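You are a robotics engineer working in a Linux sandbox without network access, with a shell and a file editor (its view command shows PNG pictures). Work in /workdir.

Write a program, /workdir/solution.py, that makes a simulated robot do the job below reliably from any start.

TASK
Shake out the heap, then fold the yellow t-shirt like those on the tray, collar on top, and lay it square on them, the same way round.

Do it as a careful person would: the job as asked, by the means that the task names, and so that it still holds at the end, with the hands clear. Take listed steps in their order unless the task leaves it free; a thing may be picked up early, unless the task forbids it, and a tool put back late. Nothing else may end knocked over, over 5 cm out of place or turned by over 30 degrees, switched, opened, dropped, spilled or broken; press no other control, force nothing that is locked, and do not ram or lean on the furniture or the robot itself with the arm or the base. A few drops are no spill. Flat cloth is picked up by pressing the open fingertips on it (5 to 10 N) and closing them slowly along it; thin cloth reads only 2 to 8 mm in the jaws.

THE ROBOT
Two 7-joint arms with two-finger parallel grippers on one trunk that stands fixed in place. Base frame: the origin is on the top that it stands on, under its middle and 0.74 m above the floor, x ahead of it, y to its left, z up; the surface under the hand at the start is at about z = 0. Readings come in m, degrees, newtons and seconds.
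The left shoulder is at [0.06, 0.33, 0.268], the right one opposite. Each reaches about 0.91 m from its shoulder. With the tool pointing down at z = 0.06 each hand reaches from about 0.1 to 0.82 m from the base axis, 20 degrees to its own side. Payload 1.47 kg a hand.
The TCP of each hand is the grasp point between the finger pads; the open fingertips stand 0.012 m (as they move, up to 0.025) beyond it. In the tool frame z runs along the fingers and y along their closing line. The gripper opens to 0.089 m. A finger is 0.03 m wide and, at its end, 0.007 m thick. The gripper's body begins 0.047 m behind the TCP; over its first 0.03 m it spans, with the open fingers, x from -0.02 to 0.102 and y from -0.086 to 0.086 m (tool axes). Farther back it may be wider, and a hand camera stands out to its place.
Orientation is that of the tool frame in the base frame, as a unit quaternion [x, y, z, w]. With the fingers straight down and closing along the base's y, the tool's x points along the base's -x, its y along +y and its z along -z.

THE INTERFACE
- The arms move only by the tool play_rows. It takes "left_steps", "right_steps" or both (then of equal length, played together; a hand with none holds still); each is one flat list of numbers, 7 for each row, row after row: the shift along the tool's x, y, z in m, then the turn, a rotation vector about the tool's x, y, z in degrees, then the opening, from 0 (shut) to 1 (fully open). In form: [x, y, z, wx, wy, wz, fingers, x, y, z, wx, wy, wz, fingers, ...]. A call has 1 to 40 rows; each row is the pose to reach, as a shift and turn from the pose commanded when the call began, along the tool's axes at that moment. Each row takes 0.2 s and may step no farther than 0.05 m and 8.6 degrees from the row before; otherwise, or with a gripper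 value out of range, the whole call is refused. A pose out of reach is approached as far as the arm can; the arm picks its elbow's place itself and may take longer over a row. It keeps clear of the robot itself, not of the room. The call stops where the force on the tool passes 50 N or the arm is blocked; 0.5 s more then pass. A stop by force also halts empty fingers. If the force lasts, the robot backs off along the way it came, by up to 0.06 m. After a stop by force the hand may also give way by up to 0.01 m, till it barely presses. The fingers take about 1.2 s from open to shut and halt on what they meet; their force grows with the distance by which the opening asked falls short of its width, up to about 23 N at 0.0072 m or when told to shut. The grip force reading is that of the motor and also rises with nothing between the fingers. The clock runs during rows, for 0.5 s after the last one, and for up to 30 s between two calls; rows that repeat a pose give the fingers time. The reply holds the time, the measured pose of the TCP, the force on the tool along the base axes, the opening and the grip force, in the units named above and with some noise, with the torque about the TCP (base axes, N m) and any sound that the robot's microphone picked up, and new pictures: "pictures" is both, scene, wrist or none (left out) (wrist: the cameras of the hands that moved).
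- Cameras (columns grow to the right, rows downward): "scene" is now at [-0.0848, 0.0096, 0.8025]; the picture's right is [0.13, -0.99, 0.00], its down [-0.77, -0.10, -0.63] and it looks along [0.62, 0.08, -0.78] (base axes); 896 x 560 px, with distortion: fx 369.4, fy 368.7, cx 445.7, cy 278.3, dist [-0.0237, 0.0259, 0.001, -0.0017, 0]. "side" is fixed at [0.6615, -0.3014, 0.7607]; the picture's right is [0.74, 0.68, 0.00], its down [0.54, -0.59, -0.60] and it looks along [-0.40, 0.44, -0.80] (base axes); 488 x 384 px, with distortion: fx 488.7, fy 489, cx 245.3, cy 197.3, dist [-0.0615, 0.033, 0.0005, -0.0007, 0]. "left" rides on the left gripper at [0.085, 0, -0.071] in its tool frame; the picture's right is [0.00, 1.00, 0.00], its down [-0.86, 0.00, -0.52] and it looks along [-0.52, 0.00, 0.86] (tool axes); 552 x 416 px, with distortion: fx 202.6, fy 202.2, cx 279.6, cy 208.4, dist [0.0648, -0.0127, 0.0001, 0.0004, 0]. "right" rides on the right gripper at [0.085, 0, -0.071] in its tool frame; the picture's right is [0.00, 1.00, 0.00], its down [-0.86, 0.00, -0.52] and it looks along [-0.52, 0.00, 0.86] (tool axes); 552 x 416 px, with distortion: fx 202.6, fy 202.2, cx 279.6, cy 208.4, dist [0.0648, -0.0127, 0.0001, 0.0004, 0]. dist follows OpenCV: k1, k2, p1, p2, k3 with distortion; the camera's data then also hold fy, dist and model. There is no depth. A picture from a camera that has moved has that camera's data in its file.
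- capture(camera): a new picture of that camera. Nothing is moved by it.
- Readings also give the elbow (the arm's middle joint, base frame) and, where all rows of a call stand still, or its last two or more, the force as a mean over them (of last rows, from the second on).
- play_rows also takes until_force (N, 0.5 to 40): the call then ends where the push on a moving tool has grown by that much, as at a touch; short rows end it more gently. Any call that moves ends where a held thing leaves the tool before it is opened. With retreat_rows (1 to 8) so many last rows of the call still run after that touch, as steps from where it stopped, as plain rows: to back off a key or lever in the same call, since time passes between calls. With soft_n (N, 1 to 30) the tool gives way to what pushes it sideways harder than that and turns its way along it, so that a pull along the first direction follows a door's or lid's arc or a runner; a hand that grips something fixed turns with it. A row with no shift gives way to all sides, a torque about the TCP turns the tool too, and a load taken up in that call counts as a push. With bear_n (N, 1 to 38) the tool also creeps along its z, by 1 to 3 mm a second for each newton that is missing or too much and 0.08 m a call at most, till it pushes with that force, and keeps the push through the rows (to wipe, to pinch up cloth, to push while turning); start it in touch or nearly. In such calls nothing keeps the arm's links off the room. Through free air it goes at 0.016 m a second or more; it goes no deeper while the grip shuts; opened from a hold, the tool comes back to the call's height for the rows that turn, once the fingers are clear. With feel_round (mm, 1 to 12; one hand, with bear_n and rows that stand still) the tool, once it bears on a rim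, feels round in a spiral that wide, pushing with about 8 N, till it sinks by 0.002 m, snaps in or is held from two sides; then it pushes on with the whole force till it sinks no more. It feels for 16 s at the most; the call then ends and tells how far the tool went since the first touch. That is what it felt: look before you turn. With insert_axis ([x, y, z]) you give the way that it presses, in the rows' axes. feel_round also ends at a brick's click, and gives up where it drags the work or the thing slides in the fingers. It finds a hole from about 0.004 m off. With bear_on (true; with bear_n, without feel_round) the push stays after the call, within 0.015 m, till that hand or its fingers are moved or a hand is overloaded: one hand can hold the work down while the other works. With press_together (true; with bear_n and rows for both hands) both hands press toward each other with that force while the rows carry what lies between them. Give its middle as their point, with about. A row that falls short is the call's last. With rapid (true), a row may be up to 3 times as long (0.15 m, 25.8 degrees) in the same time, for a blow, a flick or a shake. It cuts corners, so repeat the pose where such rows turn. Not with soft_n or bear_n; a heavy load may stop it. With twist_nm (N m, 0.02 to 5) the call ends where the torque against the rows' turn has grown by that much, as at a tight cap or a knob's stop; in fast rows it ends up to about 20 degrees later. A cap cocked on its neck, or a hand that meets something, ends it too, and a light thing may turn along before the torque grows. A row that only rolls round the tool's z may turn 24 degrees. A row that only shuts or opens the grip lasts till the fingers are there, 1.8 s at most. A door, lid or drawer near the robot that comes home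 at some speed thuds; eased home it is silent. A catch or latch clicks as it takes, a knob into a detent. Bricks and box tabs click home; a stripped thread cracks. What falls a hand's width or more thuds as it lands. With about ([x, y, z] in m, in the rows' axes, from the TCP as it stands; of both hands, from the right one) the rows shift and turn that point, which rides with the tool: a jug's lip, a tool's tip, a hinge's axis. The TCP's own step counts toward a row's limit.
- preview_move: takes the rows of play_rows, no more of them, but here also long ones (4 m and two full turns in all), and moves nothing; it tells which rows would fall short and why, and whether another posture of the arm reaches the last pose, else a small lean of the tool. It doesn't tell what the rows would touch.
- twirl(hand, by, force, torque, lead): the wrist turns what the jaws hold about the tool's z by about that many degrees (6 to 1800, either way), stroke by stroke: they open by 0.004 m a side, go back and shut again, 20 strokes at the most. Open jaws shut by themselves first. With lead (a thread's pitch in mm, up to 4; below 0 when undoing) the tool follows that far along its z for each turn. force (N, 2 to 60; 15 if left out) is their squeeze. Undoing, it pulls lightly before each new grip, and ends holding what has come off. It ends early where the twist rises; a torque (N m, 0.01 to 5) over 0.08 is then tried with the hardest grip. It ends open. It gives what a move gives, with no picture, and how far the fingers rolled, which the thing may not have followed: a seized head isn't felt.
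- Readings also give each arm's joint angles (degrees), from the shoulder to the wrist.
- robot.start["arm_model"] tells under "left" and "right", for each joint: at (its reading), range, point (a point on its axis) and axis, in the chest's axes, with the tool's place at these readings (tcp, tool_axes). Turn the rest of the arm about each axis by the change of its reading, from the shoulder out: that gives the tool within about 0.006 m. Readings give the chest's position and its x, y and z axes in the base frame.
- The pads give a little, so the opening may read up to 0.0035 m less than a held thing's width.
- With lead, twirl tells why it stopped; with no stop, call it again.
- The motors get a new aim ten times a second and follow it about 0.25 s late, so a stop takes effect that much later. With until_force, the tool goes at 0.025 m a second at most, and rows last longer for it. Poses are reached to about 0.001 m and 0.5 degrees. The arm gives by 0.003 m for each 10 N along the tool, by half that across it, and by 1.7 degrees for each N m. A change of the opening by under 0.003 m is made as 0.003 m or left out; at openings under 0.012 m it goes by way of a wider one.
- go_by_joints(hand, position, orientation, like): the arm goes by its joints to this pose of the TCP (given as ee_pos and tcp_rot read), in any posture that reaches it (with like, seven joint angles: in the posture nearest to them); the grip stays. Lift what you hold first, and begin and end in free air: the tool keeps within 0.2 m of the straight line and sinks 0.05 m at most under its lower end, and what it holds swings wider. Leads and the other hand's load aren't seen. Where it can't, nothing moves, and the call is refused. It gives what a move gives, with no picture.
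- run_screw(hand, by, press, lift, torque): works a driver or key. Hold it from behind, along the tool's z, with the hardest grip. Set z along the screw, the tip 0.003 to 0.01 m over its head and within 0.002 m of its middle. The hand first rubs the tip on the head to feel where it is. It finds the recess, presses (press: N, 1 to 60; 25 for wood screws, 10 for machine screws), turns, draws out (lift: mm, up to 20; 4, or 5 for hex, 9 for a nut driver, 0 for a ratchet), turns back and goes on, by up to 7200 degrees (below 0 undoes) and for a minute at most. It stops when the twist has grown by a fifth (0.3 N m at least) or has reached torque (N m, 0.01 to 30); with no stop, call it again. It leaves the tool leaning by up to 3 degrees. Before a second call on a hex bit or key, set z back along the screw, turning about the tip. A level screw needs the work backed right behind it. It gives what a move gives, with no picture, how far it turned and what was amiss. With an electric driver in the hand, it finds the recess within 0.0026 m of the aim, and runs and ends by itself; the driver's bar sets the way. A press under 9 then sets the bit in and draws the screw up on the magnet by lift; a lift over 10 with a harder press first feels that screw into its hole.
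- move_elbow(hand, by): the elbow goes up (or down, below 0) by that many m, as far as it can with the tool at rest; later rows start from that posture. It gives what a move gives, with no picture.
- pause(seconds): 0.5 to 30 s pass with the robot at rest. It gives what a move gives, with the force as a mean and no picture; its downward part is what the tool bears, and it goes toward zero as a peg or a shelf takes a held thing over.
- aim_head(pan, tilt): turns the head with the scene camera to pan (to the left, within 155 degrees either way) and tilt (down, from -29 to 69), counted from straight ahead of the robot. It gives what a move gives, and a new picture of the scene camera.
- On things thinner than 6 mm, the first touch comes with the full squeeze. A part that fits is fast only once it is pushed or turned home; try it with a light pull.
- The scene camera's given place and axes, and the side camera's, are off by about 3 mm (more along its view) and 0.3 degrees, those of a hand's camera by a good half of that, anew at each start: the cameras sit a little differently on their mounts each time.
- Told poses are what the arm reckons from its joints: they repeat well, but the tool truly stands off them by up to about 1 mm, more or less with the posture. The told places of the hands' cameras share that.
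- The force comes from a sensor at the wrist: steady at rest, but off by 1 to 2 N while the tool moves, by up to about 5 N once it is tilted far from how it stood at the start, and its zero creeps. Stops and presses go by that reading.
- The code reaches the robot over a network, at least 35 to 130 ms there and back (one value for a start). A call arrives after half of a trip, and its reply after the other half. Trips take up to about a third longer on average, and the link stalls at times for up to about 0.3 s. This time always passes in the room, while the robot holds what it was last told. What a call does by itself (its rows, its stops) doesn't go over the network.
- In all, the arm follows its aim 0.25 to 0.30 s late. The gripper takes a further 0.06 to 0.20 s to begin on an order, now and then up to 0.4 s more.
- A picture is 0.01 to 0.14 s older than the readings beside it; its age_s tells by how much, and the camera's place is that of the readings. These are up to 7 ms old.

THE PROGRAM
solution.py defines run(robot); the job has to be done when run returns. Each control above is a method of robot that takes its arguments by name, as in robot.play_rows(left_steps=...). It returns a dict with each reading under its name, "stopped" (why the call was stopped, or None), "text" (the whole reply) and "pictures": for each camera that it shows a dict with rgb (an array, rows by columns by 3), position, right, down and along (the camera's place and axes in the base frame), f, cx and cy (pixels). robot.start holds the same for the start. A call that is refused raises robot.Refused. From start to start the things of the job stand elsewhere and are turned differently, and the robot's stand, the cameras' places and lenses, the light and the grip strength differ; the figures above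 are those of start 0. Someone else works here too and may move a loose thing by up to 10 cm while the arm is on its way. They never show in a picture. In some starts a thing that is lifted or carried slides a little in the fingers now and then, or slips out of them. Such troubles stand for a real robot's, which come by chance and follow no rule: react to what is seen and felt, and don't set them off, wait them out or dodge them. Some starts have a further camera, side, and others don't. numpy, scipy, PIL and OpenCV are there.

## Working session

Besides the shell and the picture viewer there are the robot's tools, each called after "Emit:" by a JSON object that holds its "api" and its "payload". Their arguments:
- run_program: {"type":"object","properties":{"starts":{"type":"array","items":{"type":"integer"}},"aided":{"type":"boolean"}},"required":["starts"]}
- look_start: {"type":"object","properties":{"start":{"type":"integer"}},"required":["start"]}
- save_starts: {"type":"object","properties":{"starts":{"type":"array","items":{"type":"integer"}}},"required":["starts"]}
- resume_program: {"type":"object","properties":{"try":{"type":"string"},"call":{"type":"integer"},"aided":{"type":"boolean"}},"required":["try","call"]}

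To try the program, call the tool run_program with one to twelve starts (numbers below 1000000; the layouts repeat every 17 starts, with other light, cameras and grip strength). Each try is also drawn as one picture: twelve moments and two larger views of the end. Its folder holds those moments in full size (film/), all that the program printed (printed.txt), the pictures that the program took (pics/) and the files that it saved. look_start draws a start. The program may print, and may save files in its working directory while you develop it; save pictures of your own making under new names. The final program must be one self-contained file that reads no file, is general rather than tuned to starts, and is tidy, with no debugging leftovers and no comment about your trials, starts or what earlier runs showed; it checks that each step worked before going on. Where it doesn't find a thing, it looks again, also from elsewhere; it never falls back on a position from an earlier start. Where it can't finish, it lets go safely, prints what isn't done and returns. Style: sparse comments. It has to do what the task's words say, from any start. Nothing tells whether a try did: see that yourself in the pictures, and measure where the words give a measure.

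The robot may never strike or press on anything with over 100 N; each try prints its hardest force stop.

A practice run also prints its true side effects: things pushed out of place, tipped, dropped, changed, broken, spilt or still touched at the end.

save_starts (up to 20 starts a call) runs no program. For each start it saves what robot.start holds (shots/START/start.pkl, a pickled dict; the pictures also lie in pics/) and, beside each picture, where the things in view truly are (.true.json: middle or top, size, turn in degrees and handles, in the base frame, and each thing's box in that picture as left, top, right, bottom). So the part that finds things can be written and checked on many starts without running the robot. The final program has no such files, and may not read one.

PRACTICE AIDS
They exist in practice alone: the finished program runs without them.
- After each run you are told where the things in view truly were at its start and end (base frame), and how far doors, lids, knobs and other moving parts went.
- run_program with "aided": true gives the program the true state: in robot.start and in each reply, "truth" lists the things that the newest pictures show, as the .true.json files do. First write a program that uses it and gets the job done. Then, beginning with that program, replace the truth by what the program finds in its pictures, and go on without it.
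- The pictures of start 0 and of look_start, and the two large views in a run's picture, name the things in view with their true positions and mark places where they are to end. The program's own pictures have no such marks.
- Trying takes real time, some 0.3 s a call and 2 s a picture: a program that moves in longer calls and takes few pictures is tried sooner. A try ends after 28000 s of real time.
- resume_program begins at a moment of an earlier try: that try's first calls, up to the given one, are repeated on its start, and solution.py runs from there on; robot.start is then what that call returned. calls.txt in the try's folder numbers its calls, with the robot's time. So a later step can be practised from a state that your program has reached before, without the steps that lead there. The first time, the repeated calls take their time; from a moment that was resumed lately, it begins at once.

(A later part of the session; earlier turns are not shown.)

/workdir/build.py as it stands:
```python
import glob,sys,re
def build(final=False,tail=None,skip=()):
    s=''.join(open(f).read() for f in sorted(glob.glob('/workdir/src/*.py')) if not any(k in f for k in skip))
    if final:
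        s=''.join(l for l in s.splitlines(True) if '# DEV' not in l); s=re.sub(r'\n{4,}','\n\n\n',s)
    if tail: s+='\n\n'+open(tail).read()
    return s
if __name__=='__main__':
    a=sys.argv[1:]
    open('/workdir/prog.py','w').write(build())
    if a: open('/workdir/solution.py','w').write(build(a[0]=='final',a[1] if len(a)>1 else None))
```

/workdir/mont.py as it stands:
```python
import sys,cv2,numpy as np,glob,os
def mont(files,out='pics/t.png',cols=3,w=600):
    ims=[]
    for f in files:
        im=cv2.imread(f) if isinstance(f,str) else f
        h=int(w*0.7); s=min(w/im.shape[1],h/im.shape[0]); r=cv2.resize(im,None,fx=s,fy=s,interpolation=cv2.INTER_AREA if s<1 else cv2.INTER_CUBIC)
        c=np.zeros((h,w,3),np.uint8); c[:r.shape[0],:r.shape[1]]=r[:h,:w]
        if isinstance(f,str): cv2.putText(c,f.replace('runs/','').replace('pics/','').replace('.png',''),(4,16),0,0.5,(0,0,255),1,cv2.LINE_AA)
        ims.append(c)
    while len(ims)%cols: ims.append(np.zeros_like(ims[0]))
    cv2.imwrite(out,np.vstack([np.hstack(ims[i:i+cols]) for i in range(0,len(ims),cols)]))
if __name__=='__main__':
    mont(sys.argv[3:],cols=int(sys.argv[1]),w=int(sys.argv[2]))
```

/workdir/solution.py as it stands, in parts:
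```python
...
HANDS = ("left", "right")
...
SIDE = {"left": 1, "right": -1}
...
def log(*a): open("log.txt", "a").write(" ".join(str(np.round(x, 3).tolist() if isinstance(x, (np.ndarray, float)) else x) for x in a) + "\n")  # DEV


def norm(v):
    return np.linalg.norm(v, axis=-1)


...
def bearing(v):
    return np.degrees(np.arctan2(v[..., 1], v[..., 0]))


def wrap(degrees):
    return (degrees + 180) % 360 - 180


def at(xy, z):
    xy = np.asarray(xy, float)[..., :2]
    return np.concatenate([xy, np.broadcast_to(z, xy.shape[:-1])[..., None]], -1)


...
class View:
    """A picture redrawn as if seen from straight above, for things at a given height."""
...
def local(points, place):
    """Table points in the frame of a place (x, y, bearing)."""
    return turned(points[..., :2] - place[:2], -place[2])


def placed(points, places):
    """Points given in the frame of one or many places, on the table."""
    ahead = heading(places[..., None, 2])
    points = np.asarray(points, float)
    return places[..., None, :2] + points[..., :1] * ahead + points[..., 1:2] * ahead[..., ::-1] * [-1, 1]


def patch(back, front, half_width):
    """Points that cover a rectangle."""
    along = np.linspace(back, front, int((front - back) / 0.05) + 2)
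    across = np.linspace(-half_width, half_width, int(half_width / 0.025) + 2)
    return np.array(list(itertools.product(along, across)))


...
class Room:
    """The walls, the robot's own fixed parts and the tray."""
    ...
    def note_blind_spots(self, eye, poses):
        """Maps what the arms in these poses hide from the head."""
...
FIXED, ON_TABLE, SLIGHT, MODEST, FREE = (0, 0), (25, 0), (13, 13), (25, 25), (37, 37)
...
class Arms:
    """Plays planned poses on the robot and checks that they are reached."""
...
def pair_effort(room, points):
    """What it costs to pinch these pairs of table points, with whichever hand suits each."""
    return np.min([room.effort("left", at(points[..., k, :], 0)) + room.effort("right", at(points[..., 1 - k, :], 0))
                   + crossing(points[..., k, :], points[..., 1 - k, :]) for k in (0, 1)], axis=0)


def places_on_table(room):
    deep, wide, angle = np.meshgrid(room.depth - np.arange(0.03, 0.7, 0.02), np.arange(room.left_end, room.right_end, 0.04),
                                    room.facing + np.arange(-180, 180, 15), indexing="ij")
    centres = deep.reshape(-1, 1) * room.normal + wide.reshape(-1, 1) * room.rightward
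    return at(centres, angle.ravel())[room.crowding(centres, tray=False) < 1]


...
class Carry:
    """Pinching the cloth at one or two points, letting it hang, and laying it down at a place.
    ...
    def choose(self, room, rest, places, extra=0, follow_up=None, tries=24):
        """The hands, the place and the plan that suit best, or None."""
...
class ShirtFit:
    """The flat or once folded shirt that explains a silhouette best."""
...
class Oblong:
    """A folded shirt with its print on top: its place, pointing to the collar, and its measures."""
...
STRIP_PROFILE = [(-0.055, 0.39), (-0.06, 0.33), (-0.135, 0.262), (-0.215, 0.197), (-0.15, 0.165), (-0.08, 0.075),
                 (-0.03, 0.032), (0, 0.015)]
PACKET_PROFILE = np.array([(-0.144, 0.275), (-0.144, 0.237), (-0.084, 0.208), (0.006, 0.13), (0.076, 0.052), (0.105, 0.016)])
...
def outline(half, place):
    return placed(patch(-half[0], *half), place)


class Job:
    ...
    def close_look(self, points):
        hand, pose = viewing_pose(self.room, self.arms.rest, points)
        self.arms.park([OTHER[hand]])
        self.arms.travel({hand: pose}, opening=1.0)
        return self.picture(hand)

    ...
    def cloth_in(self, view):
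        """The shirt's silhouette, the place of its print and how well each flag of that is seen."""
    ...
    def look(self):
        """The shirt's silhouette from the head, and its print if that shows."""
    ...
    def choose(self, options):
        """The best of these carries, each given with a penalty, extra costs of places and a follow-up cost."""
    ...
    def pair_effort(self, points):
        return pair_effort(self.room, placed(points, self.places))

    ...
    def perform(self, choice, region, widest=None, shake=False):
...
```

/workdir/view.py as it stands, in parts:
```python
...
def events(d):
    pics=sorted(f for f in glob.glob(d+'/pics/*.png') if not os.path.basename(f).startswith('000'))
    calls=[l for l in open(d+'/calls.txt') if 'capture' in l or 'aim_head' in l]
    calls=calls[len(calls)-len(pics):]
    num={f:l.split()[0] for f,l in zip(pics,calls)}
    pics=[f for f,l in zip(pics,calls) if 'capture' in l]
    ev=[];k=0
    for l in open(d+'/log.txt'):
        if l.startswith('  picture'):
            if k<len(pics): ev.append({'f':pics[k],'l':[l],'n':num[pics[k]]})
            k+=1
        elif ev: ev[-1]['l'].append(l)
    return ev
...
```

View /workdir/pics/t.png

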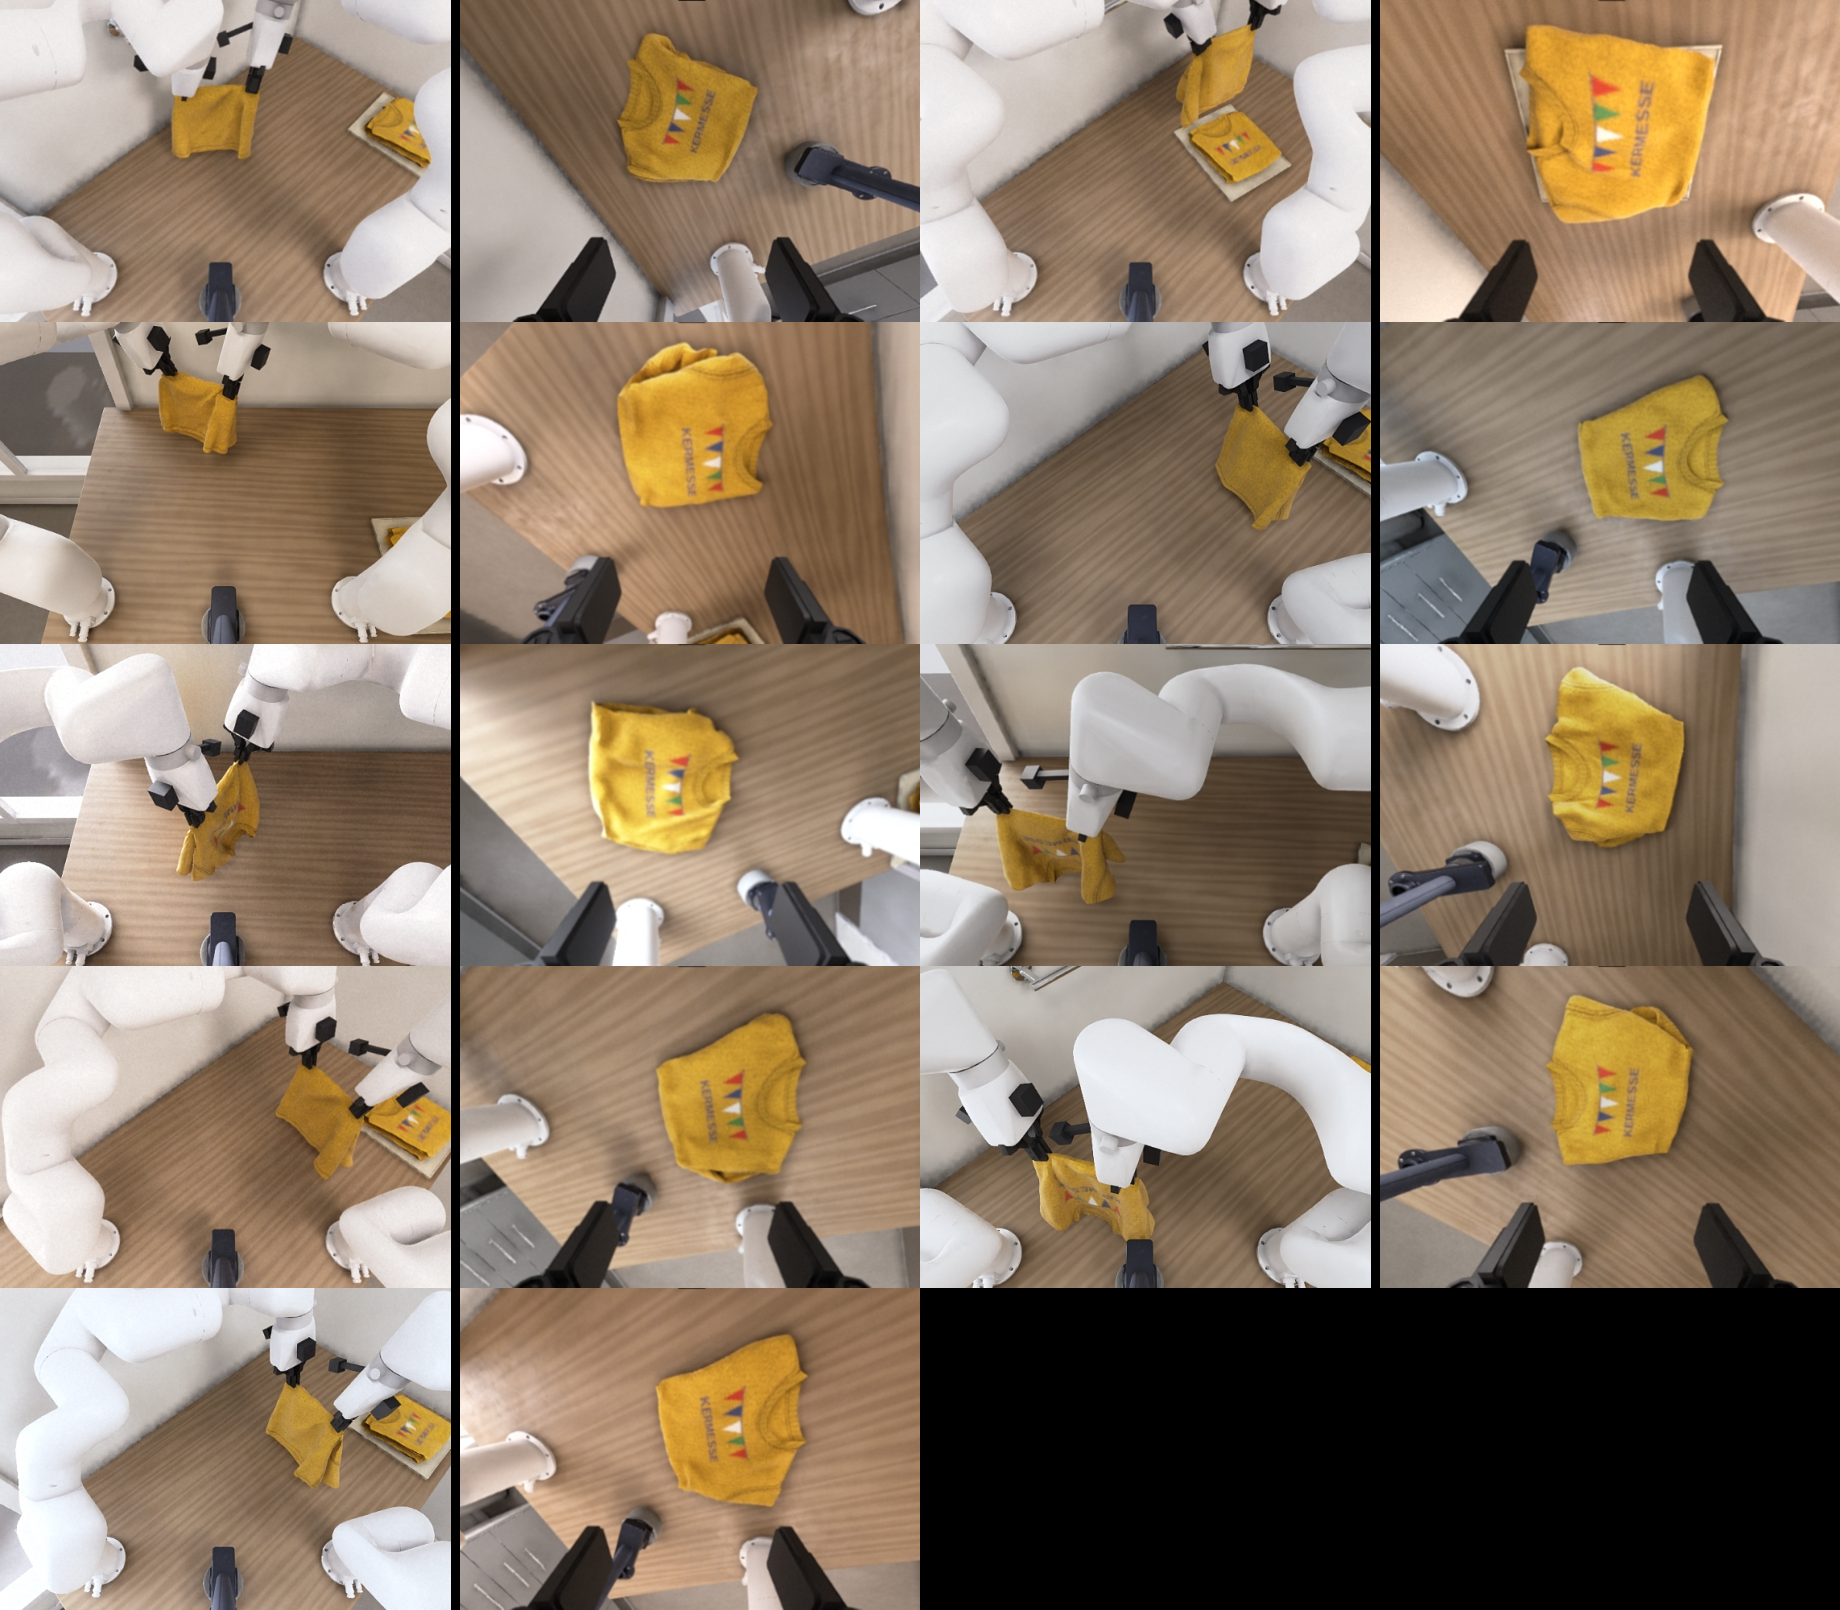

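```bash
cd /workdir && cat > exp.py <<'EOF'
"""exp.py RUN start call tail.py : solution.py = dev build + a job rebuilt from that try's log + the tail"""
import sys,re
from build import build
from view import events
run,n,call,tail=sys.argv[1:5]; d=f'runs/{run}_start{n}'
L=open(d+'/log.txt').read(); w=re.findall(r'^wall \S+ (\S+) (\S+)',L,re.M)[-1]; e=eval(re.search(r'^edges (\[.*?\]) (\[.*?\])',L,re.M).expand(r'[\1,\2]'))
upto=''.join(l for ev in events(d) if int(ev['n'])<=int(call) for l in ev['l'])
trays=re.findall(r'^(?:tray|rim) (\[.*?\])',upto,re.M); hauls=re.findall(r'^haul \w+ \S+ (\[.*?\])',upto,re.M)
head=f'''

def begin(robot):
    j=Job.__new__(Job); j.robot=robot
    j.room=r=Room({{h:np.array([0.06,SIDE[h]*0.33,0.268]) for h in HANDS}},{w[0]},{w[1]}); r.right_end={e[0][2]}; r.front={-e[1][2]}; r.tray=np.array({trays[-1]})
    j.arms=Arms(robot,r); j.arms.reading=robot.pause(seconds=0.5); r.note_blind_spots(np.array([-0.085,0,0.8]),j.arms.rest); j.places=places_on_table(r)
    j.expected=j.watched=j.pile=None; j.home={'np.array('+hauls[0]+')' if hauls else None}
    log("wall",0.3,{w[0]},{w[1]}); log("edges",{e[0]},{e[1]}); log("  picture"); robot.capture(camera="scene"); log("tray",r.tray)
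    return j
'''
open('solution.py','w').write(build()+head+open(tail).read())
EOF
cat > tail.py <<'EOF'
def half_fold(j):
    region,b=j.look(); fit=ShirtFit(region,b); log("fit",fit.shape,fit.error)
    axis=np.r_[b[:2],fit.shape[2]]
    loc=local(region.points,axis); row=loc[np.abs(loc[:,0]+0.142)<0.004,1]
    pts=placed([[-0.142,max(row.min(),-0.172)+0.02],[-0.142,min(row.max(),0.172)-0.02]],axis)
    c=Carry(pts,[[axis[2]]]*2,axis[2]+180,PACKET_PROFILE,patch(-0.125,0.125,0.18),gap=norm(pts[0]-pts[1])+0.005,rise=0.15,leeway=MODEST,pace=0.035)
    nxt=[[-0.09,0.1],[0.11,0.1]]
    ch=j.choose([(0,c,j.pair_effort(nxt)+(wrap(j.places[:,2]-c.ahead)/60)**2,None)])
    j.perform(ch,region,widest=c.span+0.03)
    return ch.place+[0,0,180]
def close(j,place,half,h):
    v=View(j.close_look(at(outline(np.array(half),place),h)),place,0.4,h); region,b,fl=j.cloth_in(v); o=Oblong(region,b)
    log("oblong",o.place,"size",o.length,o.width,"bulge",o.bulge,"filled",o.filled,"print",o.print_at,o.print_turn); return region,b,o
def s_fold(j,region,b,y=0.1):
    loc=local(region.points,b); opts=[]
    for side in (1,-1):
        col=loc[np.abs(loc[:,1]-side*y)<0.004,0]
        pts=placed([[min(0.058,col.max()-0.02),side*y],[col.min()+0.018,side*y]],b); out=bearing(pts[0]-pts[1])+90*side
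        c=Carry(pts,[[out]]*2,out,STRIP_PROFILE,patch(-0.2,0.02,0.13),gap=norm(pts[0]-pts[1])+0.005,leeway=MODEST,rise=0.3,height=0.01)
        opts.append((0,c,0,None))
    ch=j.choose(opts); j.perform(ch,region,widest=ch.carry.span+0.02)
    return np.r_[placed([[-0.095,0]],ch.place)[0],ch.place[2]+90]
def run(robot):
    j=begin(robot)
    p=half_fold(j); region,b,o=close(j,p,(0.14,0.25),0.01)
    p=s_fold(j,region,b); region,b,o=close(j,p,(0.15,0.15),0.018)
    p=s_fold(j,region,b,0.088); region,b,o=close(j,p,(0.15,0.15),0.018)
EOF
grep -n "capture" runs/022_start2/calls.txt | sed -n 10,24p; python3 exp.py 022 2 77 tail.py
```

```text
42:42 89.0 s capture
47:47 103.4 s capture
49:49 111.2 s capture
56:56 129.9 s capture
61:61 143.8 s capture
64:64 151.7 s capture
71:71 171.4 s capture
77:77 183.4 s capture
80:80 189.7 s capture
86:86 201.9 s capture
93:93 219.1 s capture
96:96 227.5 s capture
100:100 235.3 s capture
107:107 249.5 s capture
109:109 256.6 s capture
```

Emit:
{"api": "resume_program", "payload": {"try": "022_start2", "call": 77, "aided": true}}

```text
start 2: the program ran to its end; ended at 293 s after 51 calls; force stops 0; side effects: tee tray was pushed out of place; picture: runs/023_start2/film.png
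truly, at the start (base frame, m): yellow t-shirt middle [0.532, -0.021, 0.038], its own corners (two of the hem, then the upper outer ends) [[0.581, 0.048, 0.002], [0.554, -0.038, 0.002], [0.436, 0.011, 0.001], [0.625, -0.005, 0.001]], the middle of its top edge [0.437, -0.071, 0.001], 17% lying open; folded yellow t-shirt middle [0.352, -0.426, 0.039], turned -57.0 degrees; folded yellow t-shirt middle [0.36, -0.421, 0.018], turned -60.0 degrees; tea towel middle [0.695, -0.011, 0.635], its own corners [[0.85, -0.156, 0.483], [0.561, 0.144, 0.475], [0.543, 0.128, 0.481], [0.822, -0.162, 0.47]], 6% lying open
truly, at the end (base frame, m): yellow t-shirt middle [0.372, -0.065, 0.012], its own corners (two of the hem, then the upper outer ends) [[0.458, -0.128, 0.01], [0.388, -0.144, 0.007], [0.408, -0.082, 0.001], [0.384, -0.126, 0.015]], the middle of its top edge [0.445, -0.181, 0.002], 30% lying open; tea towel middle [0.695, -0.011, 0.635], its own corners [[0.85, -0.156, 0.483], [0.561, 0.144, 0.475], [0.543, 0.128, 0.481], [0.822, -0.162, 0.47]], 6% lying open; folded yellow t-shirt middle [0.502, -0.632, 0.039], turned -45.0 degrees
```

```bash
cd /workdir; cat > all.py <<'EOF'
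"""all.py RUN start [cols w]: every picture that the log names, cropped, with the measures"""
import sys,cv2,glob,os,re
from mont import mont
d=f'runs/{sys.argv[1]}_start{sys.argv[2]}'
F=sorted(f for f in glob.glob(d+'/pics/*.png') if not os.path.basename(f).startswith('000')); L=open(d+'/log.txt').read().splitlines()
P=[i for i,l in enumerate(L) if l.startswith('  picture')]; F=F[-len(P):]; out=[]
for f,i in zip(F,P):
    nxt=L[i+1] if i+1<len(L) else ''
    if nxt.startswith(('  new','tray','rim')) and not os.environ.get('ALL'): continue
    im=cv2.imread(f); im=(im[60:460,170:730] if 'scene' in f else im if 'side' in f else im[:330,40:512]).copy(); cv2.putText(im,os.path.basename(f)[:3],(4,20),0,0.6,(0,0,255),2); out.append(im)
    m=re.search(r"\], ([\d.]+), ([\d.]+), \[",L[i])
    for l in L[i+1:i+4]:
        if l.startswith(('oblong','pile')): print(os.path.basename(f)[:3],l,'top',m and m.group(2))
mont(out[-int(os.environ.get('K',16)):],cols=int(sys.argv[3]) if len(sys.argv)>3 else 4,w=int(sys.argv[4]) if len(sys.argv)>4 else 460)
EOF
python3 all.py 023 2; grep "^carry" runs/023_start2/log.txt
```

```text
122 oblong [0.339, -0.08, 295.837] size 0.257 0.393 bulge 0.016 filled 0.899 print [0.019, -0.01] 5.371 top 0.033
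139 oblong [0.367, -0.08, 300.196] size 0.263 0.21 bulge 0.003 filled 0.954 print [0.026, 0.003] 0.042 top 0.044
158 oblong [0.377, -0.074, 299.759] size 0.262 0.207 bulge 0.007 filled 0.964 print [0.026, 0.006] 1.008 top 0.042
carry ('right', 'left') from [[0.256, -0.263], [0.512, -0.135]] to [0.328, -0.079, 119.25] travel -0.144 cost 1.126 2.988
carry ('right', 'left') from [[0.454, -0.099], [0.358, 0.06]] to [0.442, -0.024, 29.25] travel -0.055 cost 0.173 2.198
carry ('right', 'left') from [[0.488, -0.106], [0.394, 0.056]] to [0.442, -0.024, 29.25] travel -0.055 cost 0.157 2.199
```

View /workdir/pics/t.png

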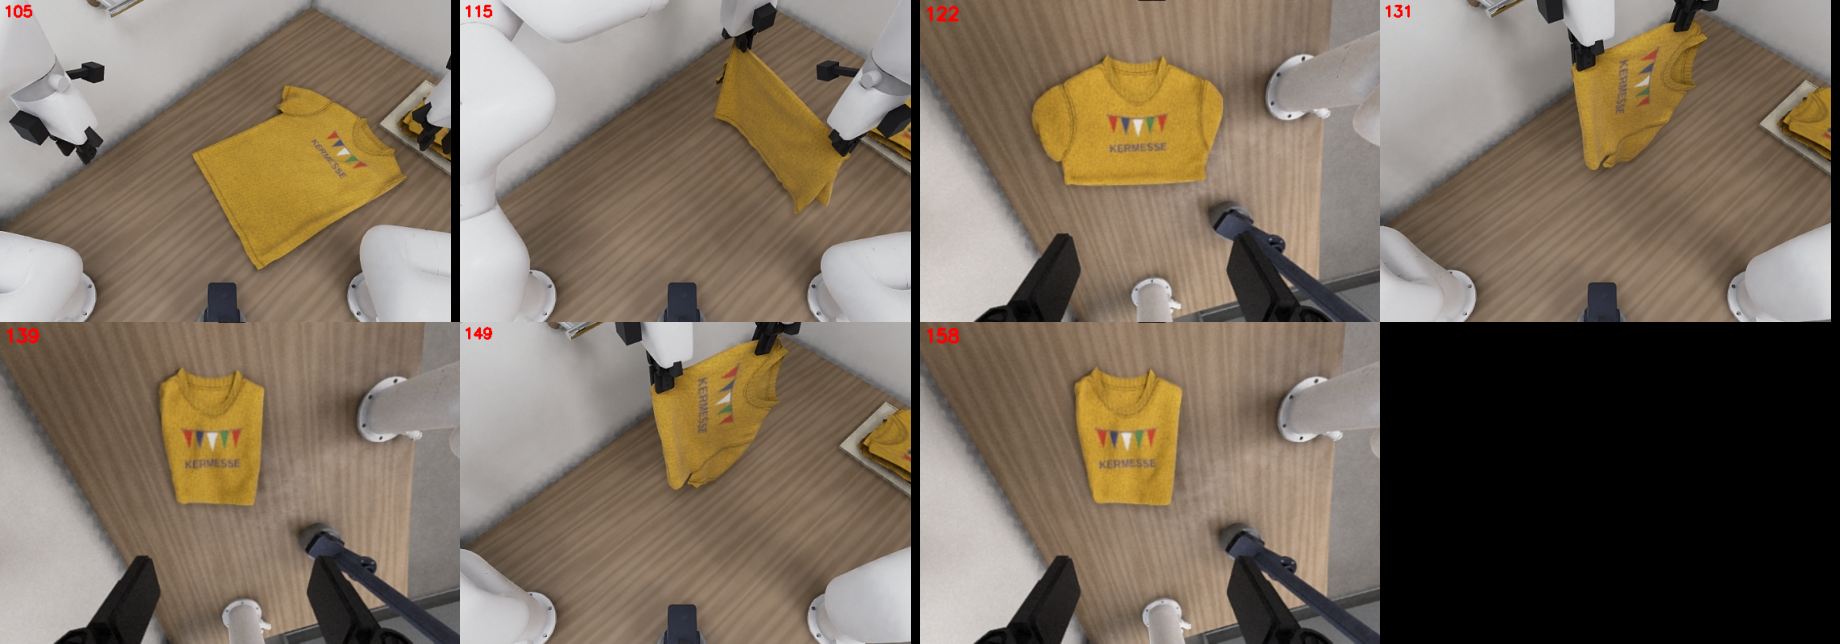

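```bash
cd /workdir; ls; wc -l src/*.py; cat tail.py; cat build.py; cat exp.py
```

```text
__pycache__
all.py
build.py
exp.py
gaps.py
geo.py
kin.py
last.py
lib.py
mont.py
pick.py
pics
prog.py
room.py
runs
shots
show.py
solution.py
src
src_021
start0
t1.py
t2.py
t3.py
t4.py
t_arm.py
t_bad.py
t_ctl.py
t_decide.py
t_fit.py
t_ims.py
t_mock.py
t_wall.py
tail.py
view.py
   73 src/a_base.py
  135 src/b_see.py
   68 src/c_arm.py
  131 src/d_room.py
  160 src/e_plan.py
  179 src/f_arms.py
  188 src/g_carry.py
  171 src/h_shirt.py
  450 src/i_job.py
 1555 total
def half_fold(j):
    region,b=j.look(); fit=ShirtFit(region,b); log("fit",fit.shape,fit.error)
    axis=np.r_[b[:2],fit.shape[2]]
    loc=local(region.points,axis); row=loc[np.abs(loc[:,0]+0.142)<0.004,1]
    pts=placed([[-0.142,max(row.min(),-0.172)+0.02],[-0.142,min(row.max(),0.172)-0.02]],axis)
    c=Carry(pts,[[axis[2]]]*2,axis[2]+180,PACKET_PROFILE,patch(-0.125,0.125,0.18),gap=norm(pts[0]-pts[1])+0.005,rise=0.15,leeway=MODEST,pace=0.035)
    nxt=[[-0.09,0.1],[0.11,0.1]]
    ch=j.choose([(0,c,j.pair_effort(nxt)+(wrap(j.places[:,2]-c.ahead)/60)**2,None)])
    j.perform(ch,region,widest=c.span+0.03)
    return ch.place+[0,0,180]
def close(j,place,half,h):
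    v=View(j.close_look(at(outline(np.array(half),place),h)),place,0.4,h); region,b,fl=j.cloth_in(v); o=Oblong(region,b)
    log("oblong",o.place,"size",o.length,o.width,"bulge",o.bulge,"filled",o.filled,"print",o.print_at,o.print_turn); return region,b,o
def s_fold(j,region,b,y=0.1):
    loc=local(region.points,b); opts=[]
    for side in (1,-1):
        col=loc[np.abs(loc[:,1]-side*y)<0.004,0]
        pts=placed([[min(0.058,col.max()-0.02),side*y],[col.min()+0.018,side*y]],b); out=bearing(pts[0]-pts[1])+90*side
        c=Carry(pts,[[out]]*2,out,STRIP_PROFILE,patch(-0.2,0.02,0.13),gap=norm(pts[0]-pts[1])+0.005,leeway=MODEST,rise=0.3,height=0.01)
        opts.append((0,c,0,None))
    ch=j.choose(opts); j.perform(ch,region,widest=ch.carry.span+0.02)
    return np.r_[placed([[-0.095,0]],ch.place)[0],ch.place[2]+90]
def run(robot):
    j=begin(robot)
    p=half_fold(j); region,b,o=close(j,p,(0.14,0.25),0.01)
    p=s_fold(j,region,b); region,b,o=close(j,p,(0.15,0.15),0.018)
    p=s_fold(j,region,b,0.088); region,b,o=close(j,p,(0.15,0.15),0.018)
import glob,sys,re
def build(final=False,tail=None,skip=()):
    s=''.join(open(f).read() for f in sorted(glob.glob('/workdir/src/*.py')) if not any(k in f for k in skip))
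    if final:
        s=''.join(l for l in s.splitlines(True) if '# DEV' not in l); s=re.sub(r'\n{4,}','\n\n\n',s)
    if tail: s+='\n\n'+open(tail).read()
    return s
if __name__=='__main__':
    a=sys.argv[1:]
    open('/workdir/prog.py','w').write(build())
    if a: open('/workdir/solution.py','w').write(build(a[0]=='final',a[1] if len(a)>1 else None))
"""exp.py RUN start call tail.py : solution.py = dev build + a job rebuilt from that try's log + the tail"""
import sys,re
from build import build
from view import events
run,n,call,tail=sys.argv[1:5]; d=f'runs/{run}_start{n}'
L=open(d+'/log.txt').read(); w=re.findall(r'^wall \S+ (\S+) (\S+)',L,re.M)[-1]; e=eval(re.search(r'^edges (\[.*?\]) (\[.*?\])',L,re.M).expand(r'[\1,\2]'))
upto=''.join(l for ev in events(d) if int(ev['n'])<=int(call) for l in ev['l'])
trays=re.findall(r'^(?:tray|rim) (\[.*?\])',upto,re.M); hauls=re.findall(r'^haul \w+ \S+ (\[.*?\])',upto,re.M)
head=f'''

def begin(robot):
    j=Job.__new__(Job); j.robot=robot
    j.room=r=Room({{h:np.array([0.06,SIDE[h]*0.33,0.268]) for h in HANDS}},{w[0]},{w[1]}); r.right_end={e[0][2]}; r.front={-e[1][2]}; r.tray=np.array({trays[-1]})
    j.arms=Arms(robot,r); j.arms.reading=robot.pause(seconds=0.5); r.note_blind_spots(np.array([-0.085,0,0.8]),j.arms.rest); j.places=places_on_table(r)
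    j.expected=j.watched=j.pile=None; j.home={'np.array('+hauls[0]+')' if hauls else None}
    log("wall",0.3,{w[0]},{w[1]}); log("edges",{e[0]},{e[1]}); log("  picture"); robot.capture(camera="scene"); log("tray",r.tray)
    return j
'''
open('solution.py','w').write(build()+head+open(tail).read())
```

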